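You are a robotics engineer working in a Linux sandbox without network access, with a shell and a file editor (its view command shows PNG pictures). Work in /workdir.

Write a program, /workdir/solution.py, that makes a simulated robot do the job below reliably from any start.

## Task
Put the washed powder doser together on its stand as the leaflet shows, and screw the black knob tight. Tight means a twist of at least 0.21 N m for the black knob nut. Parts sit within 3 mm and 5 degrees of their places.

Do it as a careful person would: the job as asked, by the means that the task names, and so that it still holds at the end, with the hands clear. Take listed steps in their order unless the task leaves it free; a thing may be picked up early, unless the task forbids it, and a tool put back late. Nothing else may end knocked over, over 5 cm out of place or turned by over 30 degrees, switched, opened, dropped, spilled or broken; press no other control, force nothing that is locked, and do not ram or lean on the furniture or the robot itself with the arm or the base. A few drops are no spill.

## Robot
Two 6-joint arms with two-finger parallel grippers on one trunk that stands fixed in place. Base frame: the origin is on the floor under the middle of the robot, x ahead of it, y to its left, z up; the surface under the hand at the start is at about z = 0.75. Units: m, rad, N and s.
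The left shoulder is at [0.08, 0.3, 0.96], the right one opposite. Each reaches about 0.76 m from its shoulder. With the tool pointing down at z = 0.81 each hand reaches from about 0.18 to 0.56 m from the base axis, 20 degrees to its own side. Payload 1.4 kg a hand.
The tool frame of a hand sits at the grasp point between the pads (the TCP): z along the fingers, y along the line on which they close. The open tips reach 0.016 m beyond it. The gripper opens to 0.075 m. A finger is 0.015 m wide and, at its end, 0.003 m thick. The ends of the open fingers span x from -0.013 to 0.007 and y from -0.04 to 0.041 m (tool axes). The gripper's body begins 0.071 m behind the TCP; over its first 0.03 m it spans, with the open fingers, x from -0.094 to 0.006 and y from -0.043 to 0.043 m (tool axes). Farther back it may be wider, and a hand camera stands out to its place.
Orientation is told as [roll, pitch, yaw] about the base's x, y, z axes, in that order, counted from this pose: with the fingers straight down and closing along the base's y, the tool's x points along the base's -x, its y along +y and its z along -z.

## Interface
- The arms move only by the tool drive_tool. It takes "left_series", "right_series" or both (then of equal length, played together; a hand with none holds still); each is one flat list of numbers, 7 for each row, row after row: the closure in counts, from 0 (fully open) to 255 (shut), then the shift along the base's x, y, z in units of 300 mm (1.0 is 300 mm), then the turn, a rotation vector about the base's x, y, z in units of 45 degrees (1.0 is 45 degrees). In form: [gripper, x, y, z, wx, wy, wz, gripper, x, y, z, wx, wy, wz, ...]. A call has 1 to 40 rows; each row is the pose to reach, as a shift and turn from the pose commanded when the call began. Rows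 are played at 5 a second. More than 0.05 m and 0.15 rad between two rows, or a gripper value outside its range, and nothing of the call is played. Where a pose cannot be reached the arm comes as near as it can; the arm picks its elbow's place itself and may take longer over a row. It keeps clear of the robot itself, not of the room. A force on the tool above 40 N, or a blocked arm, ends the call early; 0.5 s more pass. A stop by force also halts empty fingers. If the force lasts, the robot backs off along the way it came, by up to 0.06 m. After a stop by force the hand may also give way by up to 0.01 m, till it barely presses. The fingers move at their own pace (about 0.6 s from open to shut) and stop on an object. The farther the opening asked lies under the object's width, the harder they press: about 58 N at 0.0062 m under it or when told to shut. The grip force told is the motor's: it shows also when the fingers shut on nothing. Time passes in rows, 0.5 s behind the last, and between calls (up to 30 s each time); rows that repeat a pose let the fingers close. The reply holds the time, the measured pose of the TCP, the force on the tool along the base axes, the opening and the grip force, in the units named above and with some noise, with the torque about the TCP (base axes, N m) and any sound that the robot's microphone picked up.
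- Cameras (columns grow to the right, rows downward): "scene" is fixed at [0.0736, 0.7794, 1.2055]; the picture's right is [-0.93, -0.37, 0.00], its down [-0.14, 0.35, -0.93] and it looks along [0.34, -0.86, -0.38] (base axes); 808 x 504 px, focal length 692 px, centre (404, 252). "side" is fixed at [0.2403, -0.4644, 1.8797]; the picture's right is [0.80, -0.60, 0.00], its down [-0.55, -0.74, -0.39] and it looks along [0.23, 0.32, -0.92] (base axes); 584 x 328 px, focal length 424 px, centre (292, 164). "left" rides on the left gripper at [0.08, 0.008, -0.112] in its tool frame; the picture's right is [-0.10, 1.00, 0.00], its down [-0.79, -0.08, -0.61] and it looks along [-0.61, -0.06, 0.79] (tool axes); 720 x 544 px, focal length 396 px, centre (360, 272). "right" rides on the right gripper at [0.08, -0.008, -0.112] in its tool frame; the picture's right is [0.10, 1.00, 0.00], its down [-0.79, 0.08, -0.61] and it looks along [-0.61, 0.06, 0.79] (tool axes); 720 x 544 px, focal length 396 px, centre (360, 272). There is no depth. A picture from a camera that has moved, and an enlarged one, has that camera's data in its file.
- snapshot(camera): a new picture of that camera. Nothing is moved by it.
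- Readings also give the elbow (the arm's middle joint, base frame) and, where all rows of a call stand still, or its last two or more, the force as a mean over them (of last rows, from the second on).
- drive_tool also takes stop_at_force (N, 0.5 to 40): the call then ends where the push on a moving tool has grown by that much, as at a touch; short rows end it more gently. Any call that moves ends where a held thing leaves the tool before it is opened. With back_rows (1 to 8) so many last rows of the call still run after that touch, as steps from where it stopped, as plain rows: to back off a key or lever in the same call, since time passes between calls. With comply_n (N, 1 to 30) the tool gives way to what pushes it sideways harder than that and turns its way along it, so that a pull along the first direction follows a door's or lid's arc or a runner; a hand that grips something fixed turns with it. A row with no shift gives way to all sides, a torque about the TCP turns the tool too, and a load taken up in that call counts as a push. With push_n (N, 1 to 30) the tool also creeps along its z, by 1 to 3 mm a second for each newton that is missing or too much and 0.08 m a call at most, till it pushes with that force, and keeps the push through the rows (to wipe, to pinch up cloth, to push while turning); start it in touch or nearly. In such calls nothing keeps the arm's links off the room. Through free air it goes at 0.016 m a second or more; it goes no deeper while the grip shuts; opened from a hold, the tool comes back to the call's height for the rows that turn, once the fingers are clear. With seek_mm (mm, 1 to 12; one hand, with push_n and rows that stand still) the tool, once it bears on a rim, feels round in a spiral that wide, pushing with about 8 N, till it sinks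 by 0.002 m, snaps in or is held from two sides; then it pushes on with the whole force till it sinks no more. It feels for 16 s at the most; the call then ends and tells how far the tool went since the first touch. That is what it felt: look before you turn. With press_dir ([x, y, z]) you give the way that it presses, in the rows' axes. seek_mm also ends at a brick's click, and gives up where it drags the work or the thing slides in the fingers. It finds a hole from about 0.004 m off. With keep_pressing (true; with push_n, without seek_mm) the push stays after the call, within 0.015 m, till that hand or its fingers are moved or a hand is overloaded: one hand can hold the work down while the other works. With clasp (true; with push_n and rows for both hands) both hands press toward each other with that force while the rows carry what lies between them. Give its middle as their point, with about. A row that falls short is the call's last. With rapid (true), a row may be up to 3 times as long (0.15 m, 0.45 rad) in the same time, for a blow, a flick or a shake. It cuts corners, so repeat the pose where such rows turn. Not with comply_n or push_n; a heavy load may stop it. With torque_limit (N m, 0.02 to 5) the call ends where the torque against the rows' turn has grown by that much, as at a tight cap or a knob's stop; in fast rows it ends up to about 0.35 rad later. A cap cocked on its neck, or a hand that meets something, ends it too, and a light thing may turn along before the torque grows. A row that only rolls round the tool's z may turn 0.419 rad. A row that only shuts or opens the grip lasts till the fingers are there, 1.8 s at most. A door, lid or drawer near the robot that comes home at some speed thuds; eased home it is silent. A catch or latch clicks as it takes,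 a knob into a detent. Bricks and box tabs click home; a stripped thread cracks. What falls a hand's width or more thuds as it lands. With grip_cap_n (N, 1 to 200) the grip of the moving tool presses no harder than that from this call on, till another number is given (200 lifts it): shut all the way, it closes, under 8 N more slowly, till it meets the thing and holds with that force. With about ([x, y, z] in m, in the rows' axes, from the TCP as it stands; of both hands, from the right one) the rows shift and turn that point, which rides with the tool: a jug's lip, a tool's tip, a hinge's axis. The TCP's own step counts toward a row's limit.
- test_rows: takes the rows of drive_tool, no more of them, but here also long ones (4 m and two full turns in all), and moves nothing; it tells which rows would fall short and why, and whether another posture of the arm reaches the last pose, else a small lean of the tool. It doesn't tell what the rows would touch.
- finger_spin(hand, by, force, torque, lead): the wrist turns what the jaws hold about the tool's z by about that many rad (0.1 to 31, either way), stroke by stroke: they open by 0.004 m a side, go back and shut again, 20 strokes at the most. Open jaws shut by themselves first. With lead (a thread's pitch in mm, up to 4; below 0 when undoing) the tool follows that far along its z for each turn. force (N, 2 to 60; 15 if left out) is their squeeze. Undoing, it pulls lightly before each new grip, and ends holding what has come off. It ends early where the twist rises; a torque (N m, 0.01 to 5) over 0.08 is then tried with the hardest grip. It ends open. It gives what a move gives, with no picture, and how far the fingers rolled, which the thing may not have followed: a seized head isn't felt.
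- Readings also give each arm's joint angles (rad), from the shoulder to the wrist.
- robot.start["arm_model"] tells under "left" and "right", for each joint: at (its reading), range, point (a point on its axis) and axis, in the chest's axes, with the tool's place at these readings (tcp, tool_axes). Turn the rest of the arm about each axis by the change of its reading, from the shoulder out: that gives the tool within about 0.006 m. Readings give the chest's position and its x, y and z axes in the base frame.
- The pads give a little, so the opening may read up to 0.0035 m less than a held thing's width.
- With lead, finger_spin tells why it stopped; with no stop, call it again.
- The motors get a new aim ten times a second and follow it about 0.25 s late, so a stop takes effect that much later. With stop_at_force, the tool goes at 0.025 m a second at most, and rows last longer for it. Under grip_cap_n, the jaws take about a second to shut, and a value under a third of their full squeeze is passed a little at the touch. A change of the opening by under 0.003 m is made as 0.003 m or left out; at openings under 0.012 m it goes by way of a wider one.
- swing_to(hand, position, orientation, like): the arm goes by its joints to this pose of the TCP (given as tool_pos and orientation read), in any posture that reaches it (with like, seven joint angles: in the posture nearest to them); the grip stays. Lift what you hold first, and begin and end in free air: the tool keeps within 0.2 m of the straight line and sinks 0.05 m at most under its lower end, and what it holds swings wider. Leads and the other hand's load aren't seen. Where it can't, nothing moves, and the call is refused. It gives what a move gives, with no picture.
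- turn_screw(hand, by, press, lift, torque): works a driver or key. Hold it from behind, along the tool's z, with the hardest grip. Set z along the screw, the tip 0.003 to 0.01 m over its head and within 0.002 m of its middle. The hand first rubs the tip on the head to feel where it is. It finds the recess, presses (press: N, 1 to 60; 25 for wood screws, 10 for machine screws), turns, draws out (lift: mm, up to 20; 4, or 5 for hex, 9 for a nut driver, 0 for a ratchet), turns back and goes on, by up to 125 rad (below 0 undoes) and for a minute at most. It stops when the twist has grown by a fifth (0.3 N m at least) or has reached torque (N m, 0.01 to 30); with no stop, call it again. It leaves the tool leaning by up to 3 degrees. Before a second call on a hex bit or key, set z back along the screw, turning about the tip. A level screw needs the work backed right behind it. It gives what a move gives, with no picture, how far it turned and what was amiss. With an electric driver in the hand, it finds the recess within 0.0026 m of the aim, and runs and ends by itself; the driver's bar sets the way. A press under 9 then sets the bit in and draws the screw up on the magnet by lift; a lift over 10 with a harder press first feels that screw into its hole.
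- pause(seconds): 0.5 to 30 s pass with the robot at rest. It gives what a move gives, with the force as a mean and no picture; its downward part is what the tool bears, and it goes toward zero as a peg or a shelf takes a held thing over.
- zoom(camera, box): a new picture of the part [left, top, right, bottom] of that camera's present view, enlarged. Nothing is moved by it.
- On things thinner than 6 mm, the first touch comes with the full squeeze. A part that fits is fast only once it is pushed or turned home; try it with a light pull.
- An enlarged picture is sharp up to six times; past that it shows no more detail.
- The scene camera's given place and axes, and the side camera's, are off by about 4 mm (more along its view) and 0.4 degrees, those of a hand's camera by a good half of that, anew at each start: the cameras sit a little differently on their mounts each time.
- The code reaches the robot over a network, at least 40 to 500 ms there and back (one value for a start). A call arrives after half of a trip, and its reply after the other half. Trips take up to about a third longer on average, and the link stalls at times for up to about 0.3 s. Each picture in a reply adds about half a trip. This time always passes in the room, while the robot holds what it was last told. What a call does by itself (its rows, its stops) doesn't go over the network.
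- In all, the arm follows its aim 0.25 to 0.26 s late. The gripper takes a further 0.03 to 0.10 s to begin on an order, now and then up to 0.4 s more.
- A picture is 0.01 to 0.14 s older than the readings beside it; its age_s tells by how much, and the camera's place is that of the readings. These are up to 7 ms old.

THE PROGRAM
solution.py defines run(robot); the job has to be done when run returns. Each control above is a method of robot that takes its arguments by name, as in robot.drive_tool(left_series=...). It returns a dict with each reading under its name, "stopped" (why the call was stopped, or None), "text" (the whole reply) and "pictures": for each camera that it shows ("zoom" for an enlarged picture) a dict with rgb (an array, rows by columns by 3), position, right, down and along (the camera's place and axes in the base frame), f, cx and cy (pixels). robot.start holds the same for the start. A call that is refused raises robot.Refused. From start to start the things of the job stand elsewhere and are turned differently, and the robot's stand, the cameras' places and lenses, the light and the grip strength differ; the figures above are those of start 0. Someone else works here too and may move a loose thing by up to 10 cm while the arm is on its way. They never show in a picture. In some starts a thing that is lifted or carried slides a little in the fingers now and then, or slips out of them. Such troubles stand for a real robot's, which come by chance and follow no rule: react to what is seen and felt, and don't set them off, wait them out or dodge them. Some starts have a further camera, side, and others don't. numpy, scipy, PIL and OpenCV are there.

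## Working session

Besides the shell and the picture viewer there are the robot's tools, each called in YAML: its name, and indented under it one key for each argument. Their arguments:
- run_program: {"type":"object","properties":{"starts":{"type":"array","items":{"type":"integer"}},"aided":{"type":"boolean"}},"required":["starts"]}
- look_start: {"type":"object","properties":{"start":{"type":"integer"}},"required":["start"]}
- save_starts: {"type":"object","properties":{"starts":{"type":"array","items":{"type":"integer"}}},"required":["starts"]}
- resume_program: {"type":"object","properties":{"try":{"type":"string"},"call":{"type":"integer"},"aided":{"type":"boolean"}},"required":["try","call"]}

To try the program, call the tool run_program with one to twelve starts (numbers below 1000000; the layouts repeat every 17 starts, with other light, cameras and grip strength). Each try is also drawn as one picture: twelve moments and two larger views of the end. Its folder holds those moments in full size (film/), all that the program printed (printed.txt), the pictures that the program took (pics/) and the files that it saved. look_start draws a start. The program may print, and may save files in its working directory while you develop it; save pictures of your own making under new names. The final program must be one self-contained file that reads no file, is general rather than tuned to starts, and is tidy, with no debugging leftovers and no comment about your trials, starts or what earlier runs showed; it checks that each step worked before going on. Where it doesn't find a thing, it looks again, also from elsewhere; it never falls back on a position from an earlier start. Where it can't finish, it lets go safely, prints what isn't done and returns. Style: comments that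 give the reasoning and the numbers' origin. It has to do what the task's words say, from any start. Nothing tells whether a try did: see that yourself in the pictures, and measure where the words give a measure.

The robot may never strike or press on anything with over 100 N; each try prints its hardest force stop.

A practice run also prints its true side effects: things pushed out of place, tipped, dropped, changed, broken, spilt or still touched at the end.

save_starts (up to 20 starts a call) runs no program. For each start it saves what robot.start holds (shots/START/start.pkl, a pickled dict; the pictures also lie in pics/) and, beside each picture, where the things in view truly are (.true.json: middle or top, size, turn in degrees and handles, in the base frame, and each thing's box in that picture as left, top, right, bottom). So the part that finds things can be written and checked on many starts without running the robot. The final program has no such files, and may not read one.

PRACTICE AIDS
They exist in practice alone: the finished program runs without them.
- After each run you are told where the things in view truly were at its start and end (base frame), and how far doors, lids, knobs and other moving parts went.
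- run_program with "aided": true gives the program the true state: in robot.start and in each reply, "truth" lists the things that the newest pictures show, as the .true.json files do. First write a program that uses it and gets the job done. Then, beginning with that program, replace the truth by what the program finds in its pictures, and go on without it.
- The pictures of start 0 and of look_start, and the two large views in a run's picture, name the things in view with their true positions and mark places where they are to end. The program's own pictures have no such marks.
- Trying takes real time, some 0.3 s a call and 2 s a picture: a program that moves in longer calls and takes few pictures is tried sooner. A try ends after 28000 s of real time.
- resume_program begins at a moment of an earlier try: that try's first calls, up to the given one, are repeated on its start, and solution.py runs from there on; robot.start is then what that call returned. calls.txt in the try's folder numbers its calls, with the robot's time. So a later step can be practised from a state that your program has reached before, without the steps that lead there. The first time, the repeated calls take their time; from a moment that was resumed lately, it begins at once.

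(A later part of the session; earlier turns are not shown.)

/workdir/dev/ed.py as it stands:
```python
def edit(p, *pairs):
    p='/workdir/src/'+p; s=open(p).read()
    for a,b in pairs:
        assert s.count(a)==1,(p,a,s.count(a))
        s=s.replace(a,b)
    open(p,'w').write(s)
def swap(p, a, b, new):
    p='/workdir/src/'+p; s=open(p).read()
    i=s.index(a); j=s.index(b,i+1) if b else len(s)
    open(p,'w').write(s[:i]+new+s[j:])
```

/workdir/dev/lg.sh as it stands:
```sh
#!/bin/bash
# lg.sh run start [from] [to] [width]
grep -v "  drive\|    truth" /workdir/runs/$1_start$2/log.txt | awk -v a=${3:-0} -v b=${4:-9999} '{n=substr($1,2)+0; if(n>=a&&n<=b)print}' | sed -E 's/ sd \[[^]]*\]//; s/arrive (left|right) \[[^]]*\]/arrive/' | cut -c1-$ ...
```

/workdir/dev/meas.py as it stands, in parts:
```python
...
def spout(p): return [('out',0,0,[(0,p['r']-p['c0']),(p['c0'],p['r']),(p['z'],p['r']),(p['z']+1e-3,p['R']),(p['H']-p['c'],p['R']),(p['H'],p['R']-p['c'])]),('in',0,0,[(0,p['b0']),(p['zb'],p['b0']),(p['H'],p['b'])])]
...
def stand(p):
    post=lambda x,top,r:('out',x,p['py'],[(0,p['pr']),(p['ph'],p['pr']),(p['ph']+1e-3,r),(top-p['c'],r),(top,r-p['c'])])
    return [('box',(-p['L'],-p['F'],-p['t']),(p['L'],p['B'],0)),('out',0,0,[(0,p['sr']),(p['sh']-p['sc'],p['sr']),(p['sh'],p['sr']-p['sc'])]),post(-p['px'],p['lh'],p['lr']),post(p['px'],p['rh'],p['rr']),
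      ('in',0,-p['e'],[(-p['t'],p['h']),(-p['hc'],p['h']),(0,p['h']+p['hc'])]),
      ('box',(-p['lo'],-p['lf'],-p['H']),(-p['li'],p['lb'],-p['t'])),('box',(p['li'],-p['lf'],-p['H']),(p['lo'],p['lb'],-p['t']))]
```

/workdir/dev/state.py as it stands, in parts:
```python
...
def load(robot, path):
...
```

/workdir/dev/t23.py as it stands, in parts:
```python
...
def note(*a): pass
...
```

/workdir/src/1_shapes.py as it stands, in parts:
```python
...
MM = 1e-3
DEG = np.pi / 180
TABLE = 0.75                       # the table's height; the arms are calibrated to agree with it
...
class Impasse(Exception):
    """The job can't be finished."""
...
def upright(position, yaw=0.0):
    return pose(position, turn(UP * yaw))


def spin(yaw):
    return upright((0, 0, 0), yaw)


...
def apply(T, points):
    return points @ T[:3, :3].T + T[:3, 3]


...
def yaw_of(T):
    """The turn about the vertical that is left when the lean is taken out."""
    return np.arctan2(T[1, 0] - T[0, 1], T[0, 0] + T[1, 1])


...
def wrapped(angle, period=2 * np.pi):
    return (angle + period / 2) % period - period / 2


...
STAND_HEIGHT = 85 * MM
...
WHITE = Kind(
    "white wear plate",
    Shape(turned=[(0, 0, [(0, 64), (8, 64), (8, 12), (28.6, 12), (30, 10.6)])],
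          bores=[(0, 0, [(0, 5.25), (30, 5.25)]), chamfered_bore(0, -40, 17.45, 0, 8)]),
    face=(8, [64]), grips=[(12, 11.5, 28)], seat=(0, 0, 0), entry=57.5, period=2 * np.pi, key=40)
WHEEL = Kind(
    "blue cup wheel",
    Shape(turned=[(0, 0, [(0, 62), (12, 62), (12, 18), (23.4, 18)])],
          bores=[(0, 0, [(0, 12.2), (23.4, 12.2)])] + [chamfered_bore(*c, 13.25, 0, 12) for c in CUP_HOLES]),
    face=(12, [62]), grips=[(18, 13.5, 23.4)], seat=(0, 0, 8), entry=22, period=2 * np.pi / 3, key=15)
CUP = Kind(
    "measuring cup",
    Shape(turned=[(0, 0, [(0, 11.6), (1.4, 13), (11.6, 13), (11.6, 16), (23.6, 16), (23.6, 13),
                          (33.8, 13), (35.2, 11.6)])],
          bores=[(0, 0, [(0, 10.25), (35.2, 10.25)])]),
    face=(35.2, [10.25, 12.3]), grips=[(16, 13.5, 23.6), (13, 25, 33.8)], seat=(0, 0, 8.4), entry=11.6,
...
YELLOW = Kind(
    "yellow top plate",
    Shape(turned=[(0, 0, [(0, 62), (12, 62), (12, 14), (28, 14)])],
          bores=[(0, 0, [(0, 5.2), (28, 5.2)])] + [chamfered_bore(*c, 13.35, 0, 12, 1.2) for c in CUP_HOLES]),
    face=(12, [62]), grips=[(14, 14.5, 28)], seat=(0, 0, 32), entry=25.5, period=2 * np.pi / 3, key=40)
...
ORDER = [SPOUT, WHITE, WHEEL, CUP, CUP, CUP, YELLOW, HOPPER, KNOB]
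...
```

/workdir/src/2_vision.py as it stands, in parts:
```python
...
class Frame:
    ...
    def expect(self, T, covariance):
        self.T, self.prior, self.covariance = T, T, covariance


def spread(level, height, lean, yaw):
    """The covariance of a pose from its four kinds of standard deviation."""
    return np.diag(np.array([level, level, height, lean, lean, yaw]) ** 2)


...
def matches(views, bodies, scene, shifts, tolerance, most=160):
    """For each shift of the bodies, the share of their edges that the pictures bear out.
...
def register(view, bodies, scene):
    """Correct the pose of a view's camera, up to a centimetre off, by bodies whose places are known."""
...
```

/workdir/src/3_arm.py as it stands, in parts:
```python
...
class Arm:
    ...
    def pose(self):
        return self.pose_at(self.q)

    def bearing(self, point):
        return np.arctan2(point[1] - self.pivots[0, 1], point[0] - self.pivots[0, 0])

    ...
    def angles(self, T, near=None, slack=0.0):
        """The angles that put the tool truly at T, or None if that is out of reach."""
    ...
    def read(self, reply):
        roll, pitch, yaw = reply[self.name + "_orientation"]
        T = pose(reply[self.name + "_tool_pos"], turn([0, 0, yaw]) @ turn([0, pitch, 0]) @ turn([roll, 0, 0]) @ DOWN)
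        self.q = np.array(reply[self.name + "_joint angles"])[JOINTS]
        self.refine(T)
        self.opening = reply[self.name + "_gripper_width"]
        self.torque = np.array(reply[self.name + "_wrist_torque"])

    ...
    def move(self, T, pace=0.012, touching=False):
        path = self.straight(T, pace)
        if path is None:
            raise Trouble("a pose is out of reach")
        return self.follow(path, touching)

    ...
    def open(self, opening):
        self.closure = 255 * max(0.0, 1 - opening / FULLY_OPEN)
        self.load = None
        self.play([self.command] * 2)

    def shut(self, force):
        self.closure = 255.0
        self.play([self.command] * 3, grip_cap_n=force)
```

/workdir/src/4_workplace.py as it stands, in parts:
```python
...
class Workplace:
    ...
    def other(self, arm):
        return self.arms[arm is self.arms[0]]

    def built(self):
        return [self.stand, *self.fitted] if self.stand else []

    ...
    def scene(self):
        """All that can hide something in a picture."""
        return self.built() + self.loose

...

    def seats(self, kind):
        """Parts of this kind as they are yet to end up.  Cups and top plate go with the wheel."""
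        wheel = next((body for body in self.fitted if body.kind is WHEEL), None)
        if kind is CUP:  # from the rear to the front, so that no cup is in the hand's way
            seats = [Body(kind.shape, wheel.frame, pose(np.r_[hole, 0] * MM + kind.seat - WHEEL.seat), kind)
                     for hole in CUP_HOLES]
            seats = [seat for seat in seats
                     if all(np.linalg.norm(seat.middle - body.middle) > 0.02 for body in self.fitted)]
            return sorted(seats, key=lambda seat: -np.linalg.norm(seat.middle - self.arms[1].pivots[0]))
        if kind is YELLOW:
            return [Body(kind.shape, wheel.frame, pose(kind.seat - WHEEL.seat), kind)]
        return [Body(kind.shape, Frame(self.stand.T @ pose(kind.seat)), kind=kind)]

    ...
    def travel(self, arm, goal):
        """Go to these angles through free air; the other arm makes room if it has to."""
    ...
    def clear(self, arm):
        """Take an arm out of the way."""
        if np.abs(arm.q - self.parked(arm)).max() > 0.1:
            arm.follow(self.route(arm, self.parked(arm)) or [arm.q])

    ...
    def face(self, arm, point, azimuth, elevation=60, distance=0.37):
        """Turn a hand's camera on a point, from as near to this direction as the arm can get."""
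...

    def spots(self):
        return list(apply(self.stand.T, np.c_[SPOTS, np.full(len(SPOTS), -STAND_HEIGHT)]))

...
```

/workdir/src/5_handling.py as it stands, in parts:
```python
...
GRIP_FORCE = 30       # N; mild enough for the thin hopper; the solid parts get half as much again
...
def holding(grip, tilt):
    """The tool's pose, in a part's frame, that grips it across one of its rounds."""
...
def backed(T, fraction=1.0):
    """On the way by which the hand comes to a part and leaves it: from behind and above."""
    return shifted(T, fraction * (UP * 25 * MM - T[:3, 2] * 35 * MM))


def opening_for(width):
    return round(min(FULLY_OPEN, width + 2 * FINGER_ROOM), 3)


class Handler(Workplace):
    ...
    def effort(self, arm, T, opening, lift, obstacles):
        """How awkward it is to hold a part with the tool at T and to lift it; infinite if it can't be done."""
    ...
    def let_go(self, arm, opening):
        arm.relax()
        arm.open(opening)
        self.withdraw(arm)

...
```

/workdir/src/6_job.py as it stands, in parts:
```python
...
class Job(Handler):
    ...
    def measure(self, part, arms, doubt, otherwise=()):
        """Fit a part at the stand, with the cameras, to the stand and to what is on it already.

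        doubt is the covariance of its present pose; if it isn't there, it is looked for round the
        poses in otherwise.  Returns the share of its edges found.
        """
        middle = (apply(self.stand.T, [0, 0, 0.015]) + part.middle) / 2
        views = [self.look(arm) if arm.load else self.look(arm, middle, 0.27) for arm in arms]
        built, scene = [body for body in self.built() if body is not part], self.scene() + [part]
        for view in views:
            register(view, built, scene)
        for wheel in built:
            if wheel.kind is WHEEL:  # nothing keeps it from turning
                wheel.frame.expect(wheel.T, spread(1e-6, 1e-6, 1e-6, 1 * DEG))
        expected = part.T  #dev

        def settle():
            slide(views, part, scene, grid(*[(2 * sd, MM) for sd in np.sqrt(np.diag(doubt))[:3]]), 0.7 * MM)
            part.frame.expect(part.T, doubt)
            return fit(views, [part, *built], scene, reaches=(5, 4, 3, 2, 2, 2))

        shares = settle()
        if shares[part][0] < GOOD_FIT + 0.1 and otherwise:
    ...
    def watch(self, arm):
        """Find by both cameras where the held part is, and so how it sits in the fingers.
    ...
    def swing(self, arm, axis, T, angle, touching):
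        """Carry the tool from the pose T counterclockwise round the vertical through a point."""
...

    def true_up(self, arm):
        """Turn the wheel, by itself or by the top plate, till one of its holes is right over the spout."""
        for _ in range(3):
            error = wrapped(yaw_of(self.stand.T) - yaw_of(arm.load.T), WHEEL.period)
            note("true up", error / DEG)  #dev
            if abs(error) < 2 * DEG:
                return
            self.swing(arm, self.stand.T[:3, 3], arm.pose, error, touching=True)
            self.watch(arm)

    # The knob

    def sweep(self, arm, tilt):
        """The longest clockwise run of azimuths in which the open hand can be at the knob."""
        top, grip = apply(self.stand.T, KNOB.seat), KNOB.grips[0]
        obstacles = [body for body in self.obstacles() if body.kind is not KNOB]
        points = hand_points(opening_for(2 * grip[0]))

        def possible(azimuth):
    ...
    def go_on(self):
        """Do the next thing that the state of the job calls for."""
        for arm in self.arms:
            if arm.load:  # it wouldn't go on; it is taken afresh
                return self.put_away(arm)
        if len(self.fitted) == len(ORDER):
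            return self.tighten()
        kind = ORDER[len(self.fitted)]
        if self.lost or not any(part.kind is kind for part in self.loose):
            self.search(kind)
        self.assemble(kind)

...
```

run_program:
  starts: [61,62,63,64,65,66,67,68]
  aided: true

```text
start 61: the program ran to its end; ended at 1010 s after 472 calls; force stops 0; side effects: none; picture: runs/031_start61/film.png
truly, at the start (base frame, m): outlet spout middle [0.449, 0.012, 0.772], turned -67.0 degrees; white wear plate middle [0.589, 0.009, 0.765], turned -68.0 degrees; blue cup wheel middle [0.475, 0.14, 0.762], turned -89.0 degrees; measuring cup middle [0.453, -0.204, 0.768], turned -78.0 degrees; measuring cup middle [0.358, -0.37, 0.768], turned -108.0 degrees; measuring cup middle [0.303, -0.456, 0.768], turned -87.0 degrees; yellow top plate middle [0.497, -0.413, 0.764], turned -120.0 degrees; powder hopper middle [0.441, -0.597, 0.791], turned -4.0 degrees; black knob nut middle [0.389, -0.062, 0.761], turned 117.0 degrees; leaflet middle [0.641, -0.532, 0.899], turned -101.0 degrees; berry powder tub middle [0.757, 0.119, 0.806], turned -103.0 degrees
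truly, at the end (base frame, m): outlet spout middle [0.502, -0.19, 0.821], turned -98.0 degrees; white wear plate middle [0.541, -0.197, 0.85], turned -101.0 degrees; blue cup wheel middle [0.541, -0.197, 0.855], turned -102.0 degrees; measuring cup middle [0.554, -0.235, 0.861], turned -59.0 degrees; measuring cup middle [0.568, -0.167, 0.861], turned -31.0 degrees; measuring cup middle [0.502, -0.189, 0.861], turned -37.0 degrees; yellow top plate middle [0.542, -0.197, 0.881], turned -102.0 degrees; powder hopper middle [0.581, -0.205, 0.921], turned 80.0 degrees; black knob nut middle [0.565, -0.289, 0.897], turned 103.0 degrees; leaflet middle [0.641, -0.532, 0.899], turned -101.0 degrees
Trying again: the measuring cup slipped out of the fingers.
DONE

start 62: the program ran to its end; ended at 1554 s after 1013 calls; force stops 0; side effects: none; picture: runs/031_start62/film.png
truly, at the start (base frame, m): outlet spout middle [0.497, 0.004, 0.772], turned -111.0 degrees; white wear plate middle [0.626, -0.019, 0.765], turned -70.0 degrees; blue cup wheel middle [0.529, 0.114, 0.762], turned -87.0 degrees; measuring cup middle [0.341, -0.315, 0.768], turned -76.0 degrees; measuring cup middle [0.393, -0.361, 0.768], turned -132.0 degrees; measuring cup middle [0.384, -0.419, 0.768], turned -74.0 degrees; yellow top plate middle [0.502, -0.444, 0.764], turned -121.0 degrees; powder hopper middle [0.436, -0.592, 0.791], turned -9.0 degrees; black knob nut middle [0.396, -0.119, 0.761], turned 60.0 degrees; leaflet middle [0.627, -0.572, 0.899], turned -103.0 degrees
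truly, at the end (base frame, m): outlet spout middle [0.522, -0.219, 0.821], turned -146.0 degrees; white wear plate middle [0.561, -0.229, 0.85], turned -102.0 degrees; blue cup wheel middle [0.562, -0.228, 0.855], turned -88.0 degrees; measuring cup middle [0.341, -0.315, 0.768], turned -76.0 degrees; measuring cup middle [0.49, -0.022, 0.768], turned -60.0 degrees; measuring cup middle [0.432, -0.005, 0.768], turned 48.0 degrees; yellow top plate middle [0.502, -0.444, 0.764], turned -121.0 degrees; powder hopper middle [0.436, -0.592, 0.791], turned -9.0 degrees; black knob nut middle [0.396, -0.119, 0.761], turned 60.0 degrees; leaflet middle [0.627, -0.572, 0.899], turned -103.0 degrees
Trying again: the blue cup wheel is no longer where it was seen.
Trying again: the measuring cup would not go in.
Trying again: the measuring cup would not go in.
Trying again: the measuring cup would not go in.
Trying again: the measuring cup would not go in.
Trying again: the measuring cup would not go in.
Trying again: the measuring cup would not go in.
Trying again: the measuring cup would not go in.
IMPASSE the measuring cup would not go in

start 63: the program ran to its end; ended at 882 s after 414 calls; force stops 0; side effects: none; picture: runs/031_start63/film.png
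truly, at the start (base frame, m): outlet spout middle [0.392, 0.223, 0.772], turned -107.0 degrees; white wear plate middle [0.541, 0.275, 0.765], turned -42.0 degrees; blue cup wheel middle [0.407, 0.351, 0.762], turned -58.0 degrees; measuring cup middle [0.486, -0.101, 0.768], turned -64.0 degrees; measuring cup middle [0.452, -0.052, 0.768], turned -61.0 degrees; measuring cup middle [0.479, -0.188, 0.768], turned -108.0 degrees; yellow top plate middle [0.628, -0.178, 0.764], turned -93.0 degrees; powder hopper middle [0.611, -0.358, 0.791], turned 17.0 degrees; black knob nut middle [0.374, 0.119, 0.761], turned 91.0 degrees; orange powder tub middle [0.681, 0.311, 0.806], turned -92.0 degrees; berry powder tub middle [0.654, 0.433, 0.806], turned -80.0 degrees; leaflet middle [0.797, -0.242, 0.899], turned -78.0 degrees
truly, at the end (base frame, m): outlet spout middle [0.54, 0.049, 0.821], turned -115.0 degrees; white wear plate middle [0.579, 0.058, 0.85], turned -77.0 degrees; blue cup wheel middle [0.579, 0.058, 0.855], turned -77.0 degrees; measuring cup middle [0.607, 0.028, 0.861], turned -41.0 degrees; measuring cup middle [0.59, 0.096, 0.861], turned -77.0 degrees; measuring cup middle [0.54, 0.048, 0.861], turned -96.0 degrees; yellow top plate middle [0.579, 0.058, 0.881], turned -77.0 degrees; powder hopper middle [0.618, 0.067, 0.921], turned 102.0 degrees; black knob nut middle [0.636, -0.017, 0.897], turned 62.0 degrees; berry powder tub middle [0.654, 0.433, 0.806], turned -80.0 degrees; orange powder tub middle [0.681, 0.311, 0.806], turned -92.0 degrees
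DONE

start 64: the program ran to its end; ended at 1007 s after 497 calls; force stops 0; side effects: none; picture: runs/031_start64/film.png
truly, at the start (base frame, m): outlet spout middle [0.399, 0.224, 0.772], turned -89.0 degrees; white wear plate middle [0.544, 0.301, 0.765], turned -47.0 degrees; blue cup wheel middle [0.414, 0.349, 0.762], turned -56.0 degrees; measuring cup middle [0.422, -0.071, 0.768], turned -50.0 degrees; measuring cup middle [0.465, -0.183, 0.768], turned -79.0 degrees; measuring cup middle [0.509, -0.139, 0.768], turned -94.0 degrees; yellow top plate middle [0.637, -0.158, 0.764], turned -96.0 degrees; powder hopper middle [0.581, -0.338, 0.791], turned 20.0 degrees; black knob nut middle [0.469, 0.153, 0.761], turned 102.0 degrees; orange powder tub middle [0.69, 0.317, 0.806], turned -92.0 degrees; berry powder tub middle [0.661, 0.439, 0.806], turned -80.0 degrees; leaflet middle [0.816, -0.227, 0.899], turned -78.0 degrees
truly, at the end (base frame, m): outlet spout middle [0.552, 0.053, 0.821], turned -93.0 degrees; white wear plate middle [0.59, 0.063, 0.85], turned -76.0 degrees; blue cup wheel middle [0.591, 0.063, 0.855], turned -76.0 degrees; measuring cup middle [0.602, 0.101, 0.861], turned -53.0 degrees; measuring cup middle [0.619, 0.034, 0.861], turned -54.0 degrees; measuring cup middle [0.552, 0.053, 0.861], turned -78.0 degrees; yellow top plate middle [0.591, 0.063, 0.881], turned -76.0 degrees; powder hopper middle [0.63, 0.072, 0.921], turned 103.0 degrees; black knob nut middle [0.649, -0.012, 0.897], turned 80.0 degrees; berry powder tub middle [0.661, 0.439, 0.806], turned -80.0 degrees; orange powder tub middle [0.69, 0.317, 0.806], turned -92.0 degrees
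Trying again: the blue cup wheel sits too crooked in the fingers.
DONE

start 65: the program ran to its end; ended at 878 s after 451 calls; force stops 0; side effects: none; picture: runs/031_start65/film.png
truly, at the start (base frame, m): outlet spout middle [0.359, 0.153, 0.772], turned -63.0 degrees; white wear plate middle [0.549, 0.249, 0.765], turned -44.0 degrees; blue cup wheel middle [0.442, 0.32, 0.762], turned -73.0 degrees; measuring cup middle [0.412, -0.041, 0.768], turned -90.0 degrees; measuring cup middle [0.491, -0.182, 0.768], turned -101.0 degrees; measuring cup middle [0.455, -0.293, 0.768], turned -96.0 degrees; yellow top plate middle [0.622, -0.187, 0.764], turned -102.0 degrees; powder hopper middle [0.6, -0.375, 0.791], turned -5.0 degrees; black knob nut middle [0.406, 0.091, 0.761], turned 125.0 degrees; berry powder tub middle [0.666, 0.404, 0.806], turned -82.0 degrees; orange powder tub middle [0.69, 0.282, 0.806], turned -94.0 degrees; leaflet middle [0.793, -0.254, 0.899], turned -79.0 degrees
truly, at the end (base frame, m): outlet spout middle [0.542, 0.023, 0.821], turned -96.0 degrees; white wear plate middle [0.582, 0.031, 0.85], turned -79.0 degrees; blue cup wheel middle [0.582, 0.03, 0.855], turned -79.0 degrees; measuring cup middle [0.594, 0.068, 0.861], turned -97.0 degrees; measuring cup middle [0.608, 0.0, 0.861], turned -90.0 degrees; measuring cup middle [0.542, 0.023, 0.861], turned -69.0 degrees; yellow top plate middle [0.581, 0.031, 0.881], turned -78.0 degrees; powder hopper middle [0.621, 0.039, 0.921], turned 101.0 degrees; black knob nut middle [0.637, -0.046, 0.897], turned 108.0 degrees; berry powder tub middle [0.666, 0.404, 0.806], turned -82.0 degrees; orange powder tub middle [0.69, 0.282, 0.806], turned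 -94.0 degrees
DONE

start 66: the program ran to its end; ended at 1135 s after 468 calls; force stops 0; side effects: none; picture: runs/031_start66/film.png
truly, at the start (base frame, m): outlet spout middle [0.425, 0.118, 0.772], turned -107.0 degrees; white wear plate middle [0.579, 0.141, 0.765], turned -56.0 degrees; blue cup wheel middle [0.513, 0.249, 0.762], turned -82.0 degrees; measuring cup middle [0.459, -0.101, 0.768], turned -122.0 degrees; measuring cup middle [0.446, -0.168, 0.768], turned -93.0 degrees; measuring cup middle [0.375, -0.284, 0.768], turned -99.0 degrees; yellow top plate middle [0.55, -0.292, 0.764], turned -108.0 degrees; powder hopper middle [0.492, -0.468, 0.791], turned 5.0 degrees; black knob nut middle [0.386, -0.064, 0.761], turned 70.0 degrees; leaflet middle [0.712, -0.396, 0.899], turned -92.0 degrees; berry powder tub middle [0.725, 0.269, 0.806], turned -94.0 degrees; orange powder tub middle [0.724, 0.144, 0.806], turned -106.0 degrees
truly, at the end (base frame, m): outlet spout middle [0.526, -0.079, 0.821], turned -129.0 degrees; white wear plate middle [0.567, -0.08, 0.85], turned -91.0 degrees; blue cup wheel middle [0.566, -0.08, 0.855], turned -90.0 degrees; measuring cup middle [0.586, -0.114, 0.861], turned -133.0 degrees; measuring cup middle [0.586, -0.045, 0.861], turned -85.0 degrees; measuring cup middle [0.526, -0.079, 0.861], turned -79.0 degrees; yellow top plate middle [0.566, -0.08, 0.881], turned -89.0 degrees; powder hopper middle [0.607, -0.08, 0.921], turned 90.0 degrees; black knob nut middle [0.605, -0.166, 0.897], turned 42.0 degrees; leaflet middle [0.712, -0.396, 0.899], turned -92.0 degrees
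Trying again: the measuring cup is no longer where it was seen.
Trying again: the powder hopper slipped out of the fingers.
DONE

start 67: the program ran to its end; ended at 859 s after 445 calls; force stops 0; side effects: none; picture: runs/031_start67/film.png
truly, at the start (base frame, m): outlet spout middle [0.447, 0.1, 0.772], turned -57.0 degrees; white wear plate middle [0.618, 0.085, 0.765], turned -70.0 degrees; blue cup wheel middle [0.521, 0.206, 0.762], turned -92.0 degrees; measuring cup middle [0.468, -0.136, 0.768], turned -58.0 degrees; measuring cup middle [0.406, -0.308, 0.768], turned -97.0 degrees; measuring cup middle [0.431, -0.415, 0.768], turned -72.0 degrees; yellow top plate middle [0.585, -0.33, 0.764], turned -112.0 degrees; powder hopper middle [0.502, -0.5, 0.791], turned -6.0 degrees; black knob nut middle [0.486, 0.039, 0.761], turned 97.0 degrees; leaflet middle [0.735, -0.434, 0.899], turned -92.0 degrees; berry powder tub middle [0.767, 0.233, 0.806], turned -95.0 degrees; orange powder tub middle [0.762, 0.108, 0.806], turned -107.0 degrees
truly, at the end (base frame, m): outlet spout middle [0.558, -0.109, 0.821], turned -89.0 degrees; white wear plate middle [0.598, -0.11, 0.85], turned -93.0 degrees; blue cup wheel middle [0.598, -0.11, 0.855], turned -93.0 degrees; measuring cup middle [0.619, -0.076, 0.861], turned -42.0 degrees; measuring cup middle [0.558, -0.108, 0.861], turned -81.0 degrees; measuring cup middle [0.617, -0.146, 0.861], turned -35.0 degrees; yellow top plate middle [0.598, -0.11, 0.881], turned -92.0 degrees; powder hopper middle [0.639, -0.112, 0.921], turned 88.0 degrees; black knob nut middle [0.635, -0.198, 0.897], turned 98.0 degrees; leaflet middle [0.735, -0.434, 0.899], turned -92.0 degrees
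DONE

start 68: the program ran to its end; ended at 876 s after 415 calls; force stops 0; side effects: none; picture: runs/031_start68/film.png
truly, at the start (base frame, m): outlet spout middle [0.386, 0.071, 0.772], turned -69.0 degrees; white wear plate middle [0.59, 0.178, 0.765], turned -64.0 degrees; blue cup wheel middle [0.456, 0.236, 0.762], turned -83.0 degrees; measuring cup middle [0.44, -0.146, 0.768], turned -95.0 degrees; measuring cup middle [0.41, -0.291, 0.768], turned -80.0 degrees; measuring cup middle [0.423, -0.345, 0.768], turned -77.0 degrees; yellow top plate middle [0.577, -0.307, 0.764], turned -113.0 degrees; powder hopper middle [0.548, -0.474, 0.791], turned -2.0 degrees; black knob nut middle [0.457, 0.0, 0.761], turned 116.0 degrees; leaflet middle [0.73, -0.394, 0.899], turned -91.0 degrees; berry powder tub middle [0.738, 0.276, 0.806], turned -94.0 degrees; orange powder tub middle [0.737, 0.151, 0.806], turned -106.0 degrees
truly, at the end (base frame, m): outlet spout middle [0.539, -0.072, 0.821], turned -92.0 degrees; white wear plate middle [0.58, -0.072, 0.85], turned -91.0 degrees; blue cup wheel middle [0.579, -0.072, 0.855], turned -90.0 degrees; measuring cup middle [0.599, -0.038, 0.861], turned -88.0 degrees; measuring cup middle [0.54, -0.072, 0.861], turned -51.0 degrees; measuring cup middle [0.6, -0.107, 0.861], turned -49.0 degrees; yellow top plate middle [0.58, -0.072, 0.881], turned -90.0 degrees; powder hopper middle [0.62, -0.073, 0.921], turned 89.0 degrees; black knob nut middle [0.618, -0.159, 0.897], turned 117.0 degrees; leaflet middle [0.73, -0.394, 0.899], turned -91.0 degrees
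DONE
```

```bash
cd /workdir; sh dev/lg.sh 031 62 125 215 250 | grep -v "arrive\|recheck" | sed -e 's/\[array.*//' | head -70
```

```text
[126 529s] measure blue cup wheel [0.0 1.0 8.3] yaw 120.2 lean 0.1 moved [ 0.4  0.0  0.2 -1.4 -1.4  1.6] [(0.93, 1228), (0.88, 1262), (0.78, 36), (0.44, 463)] 
[126 530s] entered? 0.31 1.01 0.14
[126 530s] true up -0.20
[131 545s] measure blue cup wheel [0.0 0.9 8.2] yaw 120.2 lean 0.0 moved [-0.1  0.0 -0.1  0.3 -2.5 -0.7] [(0.93, 1403), (0.9, 1342), (0.52, 52), (0.55, 361)] 
[131 546s] SEATED blue cup wheel [ 0.9 -0.2  0.2  0.5  0.0  2.9] 0.93
[131 546s] CHECKPOINT 3 call 131
[131 558s] PLAN measuring cup 0.54 right [13.0 25.0 33.8] tilt 30.00 from [ 382.0 -413.8  750.5] yaw 0.0 lean 0.2 to [ 588.3 -192.0  843.4] yaw 56.3 lean 0.0
[138 597s] grasp miss [ 6.0 -2.3  3.7]
[140 603s] grasp miss [-2.9  0.9  1.1]
[142 608s] grasp miss [-1.4  0.9 -0.6]
[150 638s] measure measuring cup [-32.7  20.1  26.8] yaw 159.9 lean 0.1 moved [-0.1 -0.9 -0.5  0.7  0.5 -0.0] [(0.82, 363), (0.8, 1131), (1.0, 14), (0.69, 323), (0.68, 1092)] 
[150 638s] lined up? [  0.5   1.8 -18.4  -2.2  -1.4  -1.8] aside 1.84
[154 649s] measure measuring cup [-34.5  21.2  26.7] yaw 159.8 lean 0.2 moved [ 0.5  0.3  0.1 -0.8 -3.1  0.0] [(0.83, 362), (0.8, 1123), (1.0, 14), (0.7, 323), (0.68, 1085)] 
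[154 649s] lined up? [ -1.0   0.3 -18.3  -0.8   3.9  -1.4] aside 1.01
[155 655s] lowered 6.10 10.24 floor 0
[156 668s] wiggled 2.50 10.24 8.84
[158 677s] wide 0.29 0.90 [ 576.7 -193.5  859.2] yaw 56.2 lean 24.8
[158 677s] measure measuring cup [-30.4   9.0  24.2] yaw 160.0 lean 24.8 moved [ -13.3   -3.6    7.0 -118.2  417.7   -0.4] [(0.9, 322), (0.92, 1110), (0.0, 14), (0.72, 354), (0.61, 1257)] 
[158 677s] entered? 15.82 11.91 24.77
[161 688s] measure measuring cup [-29.7   7.5  27.3] yaw 160.0 lean 25.2 moved [ 0.2  0.3 -0.7 -2.5  0.3  0.0] [(0.92, 331), (0.9, 1100), (0.0, 14), (0.73, 324), (0.62, 1274)] 
[167 708s] measure measuring cup [-33.5  18.5  25.6] yaw 159.9 lean 0.3 moved [-0.5 -0.5  1.6 -0.5  1.7  0.0] [(0.89, 307), (0.91, 980), (0.0, 14), (0.75, 299), (0.61, 1221)] 
[167 708s] lined up? [  1.6   0.9 -17.2  -3.6  -4.7   2.9] aside 1.85
[170 716s] measure measuring cup [-34.4  20.4  25.2] yaw 160.1 lean 0.1 moved [ 0.4  0.3  0.3 -0.7 -2.8  0.0] [(0.89, 308), (0.89, 978), (0.0, 14), (0.77, 297), (0.61, 1203)] 
[170 716s] lined up? [  0.0  -0.0 -16.8  -1.8   1.2 -12.8] aside 0.01
[171 723s] lowered 6.10 11.43 floor 0.63
[172 740s] wiggled 2.50 11.43 10.75
[174 745s] measure measuring cup [-37.2  23.7  20.2] yaw 160.2 lean 0.9 moved [ 0.4  0.1  1.0 -1.9  4.3 -0.0] [(0.9, 250), (0.88, 946), (0.02, 42), (0.72, 301), (0.6, 1178)] 
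[174 745s] entered? 11.80 4.56 0.88
[177 754s] measure measuring cup [-35.8  20.9  24.6] yaw 160.3 lean 0.2 moved [-0.3  0.5 -1.8 -3.3  4.2 -0.0] [(0.88, 273), (0.88, 963), (0.0, 14), (0.72, 298), (0.63, 1189)] 
[181 765s] measure measuring cup [-33.3  20.9  24.6] yaw 160.5 lean 0.4 moved [ 0.9 -0.6  1.7  1.7 -3.6 -0.0] [(0.9, 247), (0.92, 968), (0.0, 14), (0.72, 298), (0.59, 1225)] 
[181 765s] lined up? [ -0.8   1.7 -16.2   2.3   6.2  -1.1] aside 1.88
[185 777s] measure measuring cup [-35.6  20.6  24.8] yaw 160.1 lean 0.1 moved [ 0.3 -0.1  0.5 -0.4 -0.8 -0.0] [(0.88, 263), (0.85, 965), (0.0, 14), (0.69, 299), (0.62, 1178)] 
[185 777s] lined up? [ -0.9  -0.8 -16.4   1.8  -0.4  -0.7] aside 1.19
[186 780s] lowered 6.10 11.26 floor 0.82
[187 794s] wiggled 2.50 11.26 10.58
[189 801s] measure measuring cup [-37.0  23.5  20.1] yaw 160.2 lean 0.7 moved [ 0.3  0.3  1.1 -1.0  3.7  0.0] [(0.9, 253), (0.88, 944), (0.04, 42), (0.7, 302), (0.59, 1176)] 
[189 801s] entered? 11.71 4.30 0.67
[192 809s] measure measuring cup [-37.0  23.9  29.3] yaw 160.3 lean 0.3 moved [-0.2 -0.1 -1.5 -6.1  0.3 -0.0] [(0.9, 284), (0.9, 985), (0.0, 14), (0.77, 291), (0.6, 1205)] 
[196 821s] measure measuring cup [-34.6  21.2  26.3] yaw 160.3 lean 0.4 moved [ 0.7  0.4  1.3  0.9 -1.4  0.0] [(0.9, 265), (0.85, 966), (0.0, 14), (0.7, 296), (0.6, 1191)] 
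[196 821s] lined up? [ -1.2   0.3 -17.9  -4.6   4.4  -4.0] aside 1.27
[197 824s] lowered 6.10 11.24 floor 1.02
[198 839s] wiggled 2.50 11.24 10.77
[200 844s] measure measuring cup [-36.5  24.7  20.2] yaw 160.5 lean 1.0 moved [ 0.1  0.2  1.1 -4.2  9.5  0.0] [(0.88, 254), (0.9, 937), (0.04, 38), (0.75, 297), (0.6, 1185)] 
[200 844s] entered? 11.82 5.43 0.96
[203 855s] measure measuring cup [-35.0  21.8  25.6] yaw 160.5 lean 0.3 moved [-0.5  0.4 -1.6 -4.7  2.2 -0.0] [(0.9, 271), (0.91, 944), (0.0, 13), (0.73, 296), (0.6, 1194)] 
[207 869s] measure measuring cup [-34.9  22.3  25.8] yaw 160.2 lean 0.3 moved [ 0.7 -0.8  1.5 -0.6 -2.8  0.0] [(0.9, 262), (0.86, 951), (0.0, 14), (0.82, 296), (0.62, 1183)] 
[207 869s] lined up? [ -2.3   0.3 -17.4  -0.2   4.7  -0.9] aside 2.36
[211 882s] measure measuring cup [-35.9  20.2  26.5] yaw 160.4 lean 0.4 moved [ 0.3  0.0  0.5 -2.6 -2.4  0.0] [(0.9, 265), (0.88, 952), (0.0, 14), (0.65, 296), (0.6, 1182)] 
[211 882s] lined up? [ -0.6  -1.1 -18.1  -3.2   5.8  -4.6] aside 1.25
[212 888s] lowered 6.10 11.51 floor 1.77
[213 903s] wiggled 2.50 11.51 10.73
[215 910s] measure measuring cup [-37.9  24.3  20.2] yaw 160.5 lean 1.1 moved [0.3 0.1 1.1 0.4 4.4 0.0] [(0.88, 252), (0.92, 933), (0.0, 32), (0.77, 295), (0.58, 1153)] 
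[215 910s] entered? 11.85 5.47 1.08
```

```bash
cd /workdir; python3 - <<'E'
import cv2,numpy as np
a=[cv2.imread('runs/031_start62/ov_%d_measure.jpg'%k) for k in (154,170)]
cv2.imwrite('/tmp/a.jpg',cv2.resize(np.vstack([x[:,:2140] for x in a]),None,fx=.7,fy=.7,interpolation=cv2.INTER_AREA))
E
grep "truth" runs/031_start62/log.txt | awk '{n=substr($1,2)+0; if(n>=153&&n<=170)print}' | sed -E 's/(\[[0-9]+).*(wheel [^;]*).*/\1 \2/'; grep CHECKPOINT runs/031_start6[34]/log.txt | cut -c6-70
```

```text
[153 wheel 562,-229,855 y-104 t0
[154 wheel 562,-229,855 y-104 t0
[157 wheel 561,-229,855 y-88 t0
[158 wheel 561,-229,855 y-88 t0
[160 wheel 561,-229,855 y-88 t0
[161 wheel 561,-229,855 y-88 t0
[166 wheel 561,-229,855 y-88 t0
[167 wheel 561,-229,855 y-88 t0
[169 wheel 561,-229,855 y-88 t0
[170 wheel 561,-229,855 y-88 t0
031_start63/log.txt:[28 143s] CHECKPOINT 0 call 28
031_start63/log.txt:[56 263s] CHECKPOINT 1 call 56
031_start63/log.txt:[90 413s] CHECKPOINT 2 call 90
031_start63/log.txt:[116 509s] CHECKPOINT 3 call 116
031_start63/log.txt:[144 649s] CHECKPOINT 4 call 144
031_start63/log.txt:[171 781s] CHECKPOINT 5 call 171
031_start63/log.txt:[203 921s] CHECKPOINT 6 call 203
031_start63/log.txt:[232 1047s] CHECKPOINT 7 call 232
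031_start63/log.txt:[256 1136s] CHECKPOINT 8 call 256
031_start63/log.txt:[284 1234s] CHECKPOINT 9 call 284
031_start64/log.txt:[28 154s] CHECKPOINT 0 call 28
031_start64/log.txt:[55 277s] CHECKPOINT 1 call 55
031_start64/log.txt:[88 400s] CHECKPOINT 2 call 88
031_start64/log.txt:[140 627s] CHECKPOINT 3 call 140
031_start64/log.txt:[168 744s] CHECKPOINT 4 call 168
031_start64/log.txt:[201 877s] CHECKPOINT 5 call 201
031_start64/log.txt:[229 1007s] CHECKPOINT 6 call 229
031_start64/log.txt:[258 1147s] CHECKPOINT 7 call 258
031_start64/log.txt:[296 1260s] CHECKPOINT 8 call 296
031_start64/log.txt:[324 1353s] CHECKPOINT 9 call 324
```

View /tmp/a.jpg

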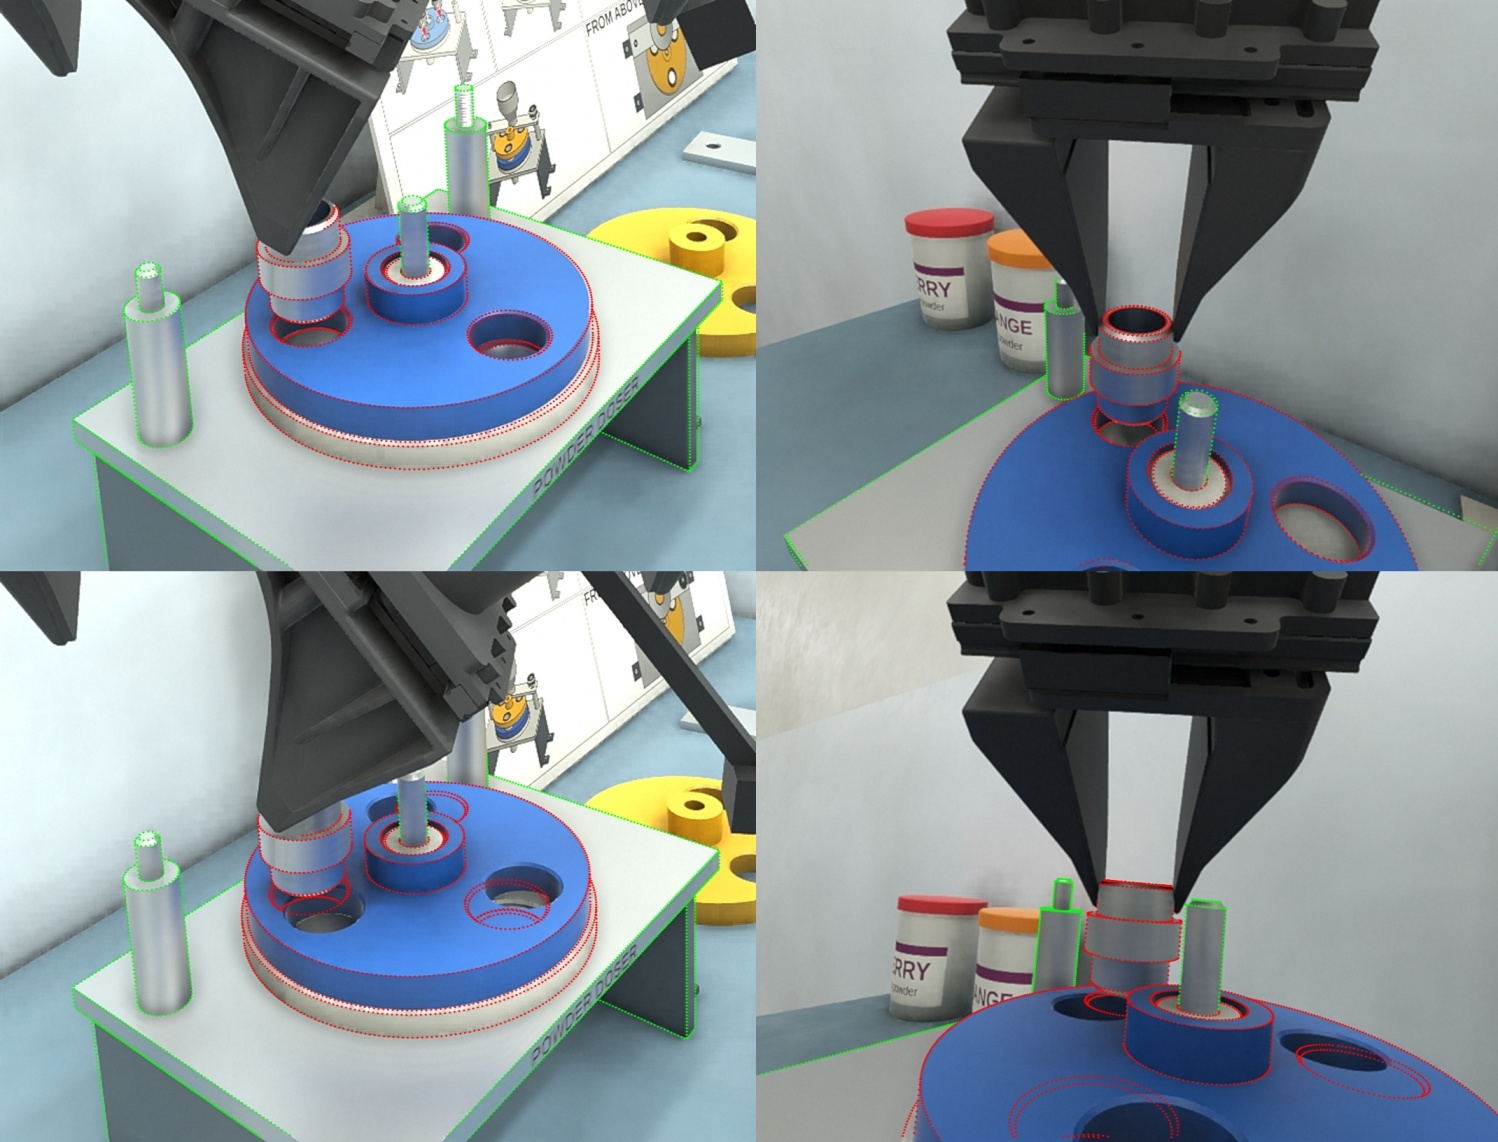

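```bash
cd /workdir; cat > /tmp/e.py <<'E'
exec(open('dev/ed.py').read())
edit('4_workplace.py',
('''    def seats(self, kind):
        """Parts of this kind as they are yet to end up.  Cups and top plate go with the wheel."""
        wheel = next((body for body in self.fitted if body.kind is WHEEL), None)
''','''    def in_place(self, kind):
        return next((body for body in self.fitted if body.kind is kind), None)

    def seats(self, kind):
        """Parts of this kind as they are yet to end up.  Cups and top plate go with the wheel."""
        wheel = self.in_place(WHEEL)
'''),
('''    def spots(self):
''','''    def register_all(self, views, scene):
        """Correct the cameras of these views of the stand, and see roughly how the wheel is turned.

        Nothing keeps the wheel from turning; a part that is pushed against it may turn it far.
        """
        for view in views:
            register(view, self.built(), scene)
        wheel = self.in_place(WHEEL)
        if wheel and views:
            riders, scores = [body for body in self.fitted if body.frame is wheel.frame], []
            poses = [wheel.T @ spin(angle) for angle in wrapped(np.arange(0, 120, 3) * DEG, WHEEL.period)]
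            for wheel.frame.T in poses:
                scores.append(matches(views, riders, scene, np.zeros((1, 3)), 0.7 * MM, most=2000)[0])
            note("turn", wrapped(3 * np.argmax(scores), 120), "was", scores[0], "best", max(scores), "rival", max(np.roll(scores, -np.argmax(scores))[3:-2]))  #dev
            wheel.frame.T = poses[np.argmax(scores) if max(scores) > scores[0] + 0.01 else 0]

    def spots(self):
'''),
('''        for view in views:
            register(view, self.built(), self.scene())
            view.frame.covariance = None
''','''        self.register_all(views, self.scene())
        for view in views:
            view.frame.covariance = None
'''))
edit('6_job.py',
('''        for view in views:
            register(view, built, scene)
        for wheel in built:
            if wheel.kind is WHEEL:  # nothing keeps it from turning
                wheel.frame.expect(wheel.T, spread(1e-6, 1e-6, 1e-6, 1 * DEG))
''','''        self.register_all(views, scene)
        wheel = self.in_place(WHEEL)
        if wheel:  # its play on the spindle matters only to the cups
            wheel.frame.expect(upright(apply(self.stand.T, WHEEL.seat), yaw_of(wheel.T)),
                               spread(0.2 * MM if part.kind is CUP else 1e-6, 1e-6, 1e-6, 1.5 * DEG))
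'''))
swap('6_job.py','    def true_up(self, arm):','    # The knob','''    def skew(self, plate):
        """The turn that brings one of the holes of the wheel or top plate right over the spout."""
        return wrapped(yaw_of(self.stand.T) - yaw_of(plate.T), WHEEL.period)

    def true_up(self, arm):
        """Take a small skew out of the wheel while it, or the top plate, is still held."""
        for _ in range(3):
            note("true up", self.skew(arm.load) / DEG)  #dev
            if not 2 * DEG < abs(self.skew(arm.load)) < 8 * DEG:
                return
            self.swing(arm, self.stand.T[:3, 3], arm.pose, self.skew(arm.load), touching=True)
            self.watch(arm)

    def realign(self, plate):
        """Take the top plate by its hub and turn it, with the wheel, after something has pushed them round."""
        grip, axis, angle = YELLOW.grips[0], plate.T[:3, 3], np.clip(self.skew(plate), -25 * DEG, 25 * DEG)
        opening, obstacles = opening_for(2 * grip[0]), self.obstacles(but=plate)

        def cost(way):
            arm, T = way
            return sum(self.effort(arm, upright(axis, turned) @ pose(-axis) @ T, opening, 0, obstacles)
                       for turned in (0, angle))

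        arm, T = min(((arm, upright(axis, azimuth) @ holding(grip, tilt)) for arm in self.arms
                      for azimuth in np.arange(-80, 81, 8) * DEG for tilt in np.arange(30, 70, 5) * DEG), key=cost)
        if np.isinf(cost((arm, T))):
            raise Impasse("the wheel has been pushed round, and no hand has room to turn it back")
        note("REALIGN", angle / DEG, arm.name, np.arccos(-T[2, 2]) / DEG, cost((arm, T)))  #dev
        self.clear(self.other(arm))
        arm.open(opening)
        self.travel(arm, arm.angles(backed(T), slack=0.045))
        arm.move(T, pace=0.008, touching=True)
        arm.shut(GRIP_FORCE)
        self.swing(arm, axis, arm.pose, angle, touching=True)
        self.let_go(arm, opening)
        self.face(arm, plate.middle, arm.bearing(axis), 40, 0.3)
        self.measure(self.in_place(WHITE), [arm], spread(*[1e-6] * 4))  # any measurement tells the wheel's turn too

''')
edit('6_job.py',
('''        if len(self.fitted) == len(ORDER):
''','''        plate = self.in_place(YELLOW)
        astray = self.lost or any(part.T[2, 3] > TABLE + STAND_HEIGHT / 2 for part in self.loose)
        if plate and not astray and abs(self.skew(plate)) > 3.5 * DEG:
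            return self.realign(plate)
        if len(self.fitted) == len(ORDER):
'''))
E
python3 /tmp/e.py; grep -n "TABLE + STAND_HEIGHT / 2" src/*; cat > dev/r11.py <<'E'
import traceback
def run(robot):
    global TRUTH
    TRUTH = True
    job = load(robot, "/workdir/runs/031_start63/state_8.pkl")
    try:
        skew = job.skew
        for off in (25, -20):
            job.skew = lambda p: off * DEG
            job.go_on()
            if off > 0: job.go_on()
            job.skew = skew
            for _ in range(6):
                note("SKEW", skew(job.in_place(YELLOW)) / DEG)
                if abs(skew(job.in_place(YELLOW))) < 3.5 * DEG: break
                job.go_on()
    except Exception:
        note(traceback.format_exc()); print(traceback.format_exc()[-300:])
E
python3 dev/build.py dev/state.py dev/r2.py dev/r11.py
```

```text
src/5_handling.py:41:        if T[2, 3] < TABLE + STAND_HEIGHT / 2:
src/5_handling.py:131:        astray = lean_of(part.T) > 10 * DEG or part.T[2, 3] > TABLE + STAND_HEIGHT / 2
src/6_job.py:341:        parts, seat = [part for part in parts if part.T[2, 3] > TABLE + STAND_HEIGHT / 2] or parts, seats[0]
src/6_job.py:367:        astray = self.lost or any(part.T[2, 3] > TABLE + STAND_HEIGHT / 2 for part in self.loose)
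2347 lines
```

resume_program:
  try: "031_start63"
  call: 256
  aided: true

```text
start 63: the program ran to its end; ended at 715 s after 78 calls; force stops 0; side effects: none; picture: runs/032_start63/film.png
truly, at the start (base frame, m): outlet spout middle [0.392, 0.223, 0.772], turned -107.0 degrees; white wear plate middle [0.541, 0.275, 0.765], turned -42.0 degrees; blue cup wheel middle [0.407, 0.351, 0.762], turned -58.0 degrees; measuring cup middle [0.486, -0.101, 0.768], turned -64.0 degrees; measuring cup middle [0.452, -0.052, 0.768], turned -61.0 degrees; measuring cup middle [0.479, -0.188, 0.768], turned -108.0 degrees; yellow top plate middle [0.628, -0.178, 0.764], turned -93.0 degrees; powder hopper middle [0.611, -0.358, 0.791], turned 17.0 degrees; black knob nut middle [0.374, 0.119, 0.761], turned 91.0 degrees; orange powder tub middle [0.681, 0.311, 0.806], turned -92.0 degrees; berry powder tub middle [0.654, 0.433, 0.806], turned -80.0 degrees; leaflet middle [0.797, -0.242, 0.899], turned -78.0 degrees
truly, at the end (base frame, m): outlet spout middle [0.54, 0.049, 0.821], turned -115.0 degrees; white wear plate middle [0.579, 0.058, 0.85], turned -77.0 degrees; blue cup wheel middle [0.579, 0.058, 0.855], turned -81.0 degrees; measuring cup middle [0.604, 0.027, 0.861], turned -36.0 degrees; measuring cup middle [0.593, 0.095, 0.861], turned -84.0 degrees; measuring cup middle [0.539, 0.051, 0.861], turned -96.0 degrees; yellow top plate middle [0.579, 0.058, 0.881], turned -79.0 degrees; powder hopper middle [0.618, 0.067, 0.921], turned 102.0 degrees; black knob nut middle [0.374, 0.119, 0.761], turned 91.0 degrees; berry powder tub middle [0.654, 0.433, 0.806], turned -80.0 degrees; orange powder tub middle [0.681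, 0.311, 0.806], turned -92.0 degrees; leaflet middle [0.797, -0.242, 0.899], turned -78.0 degrees
```

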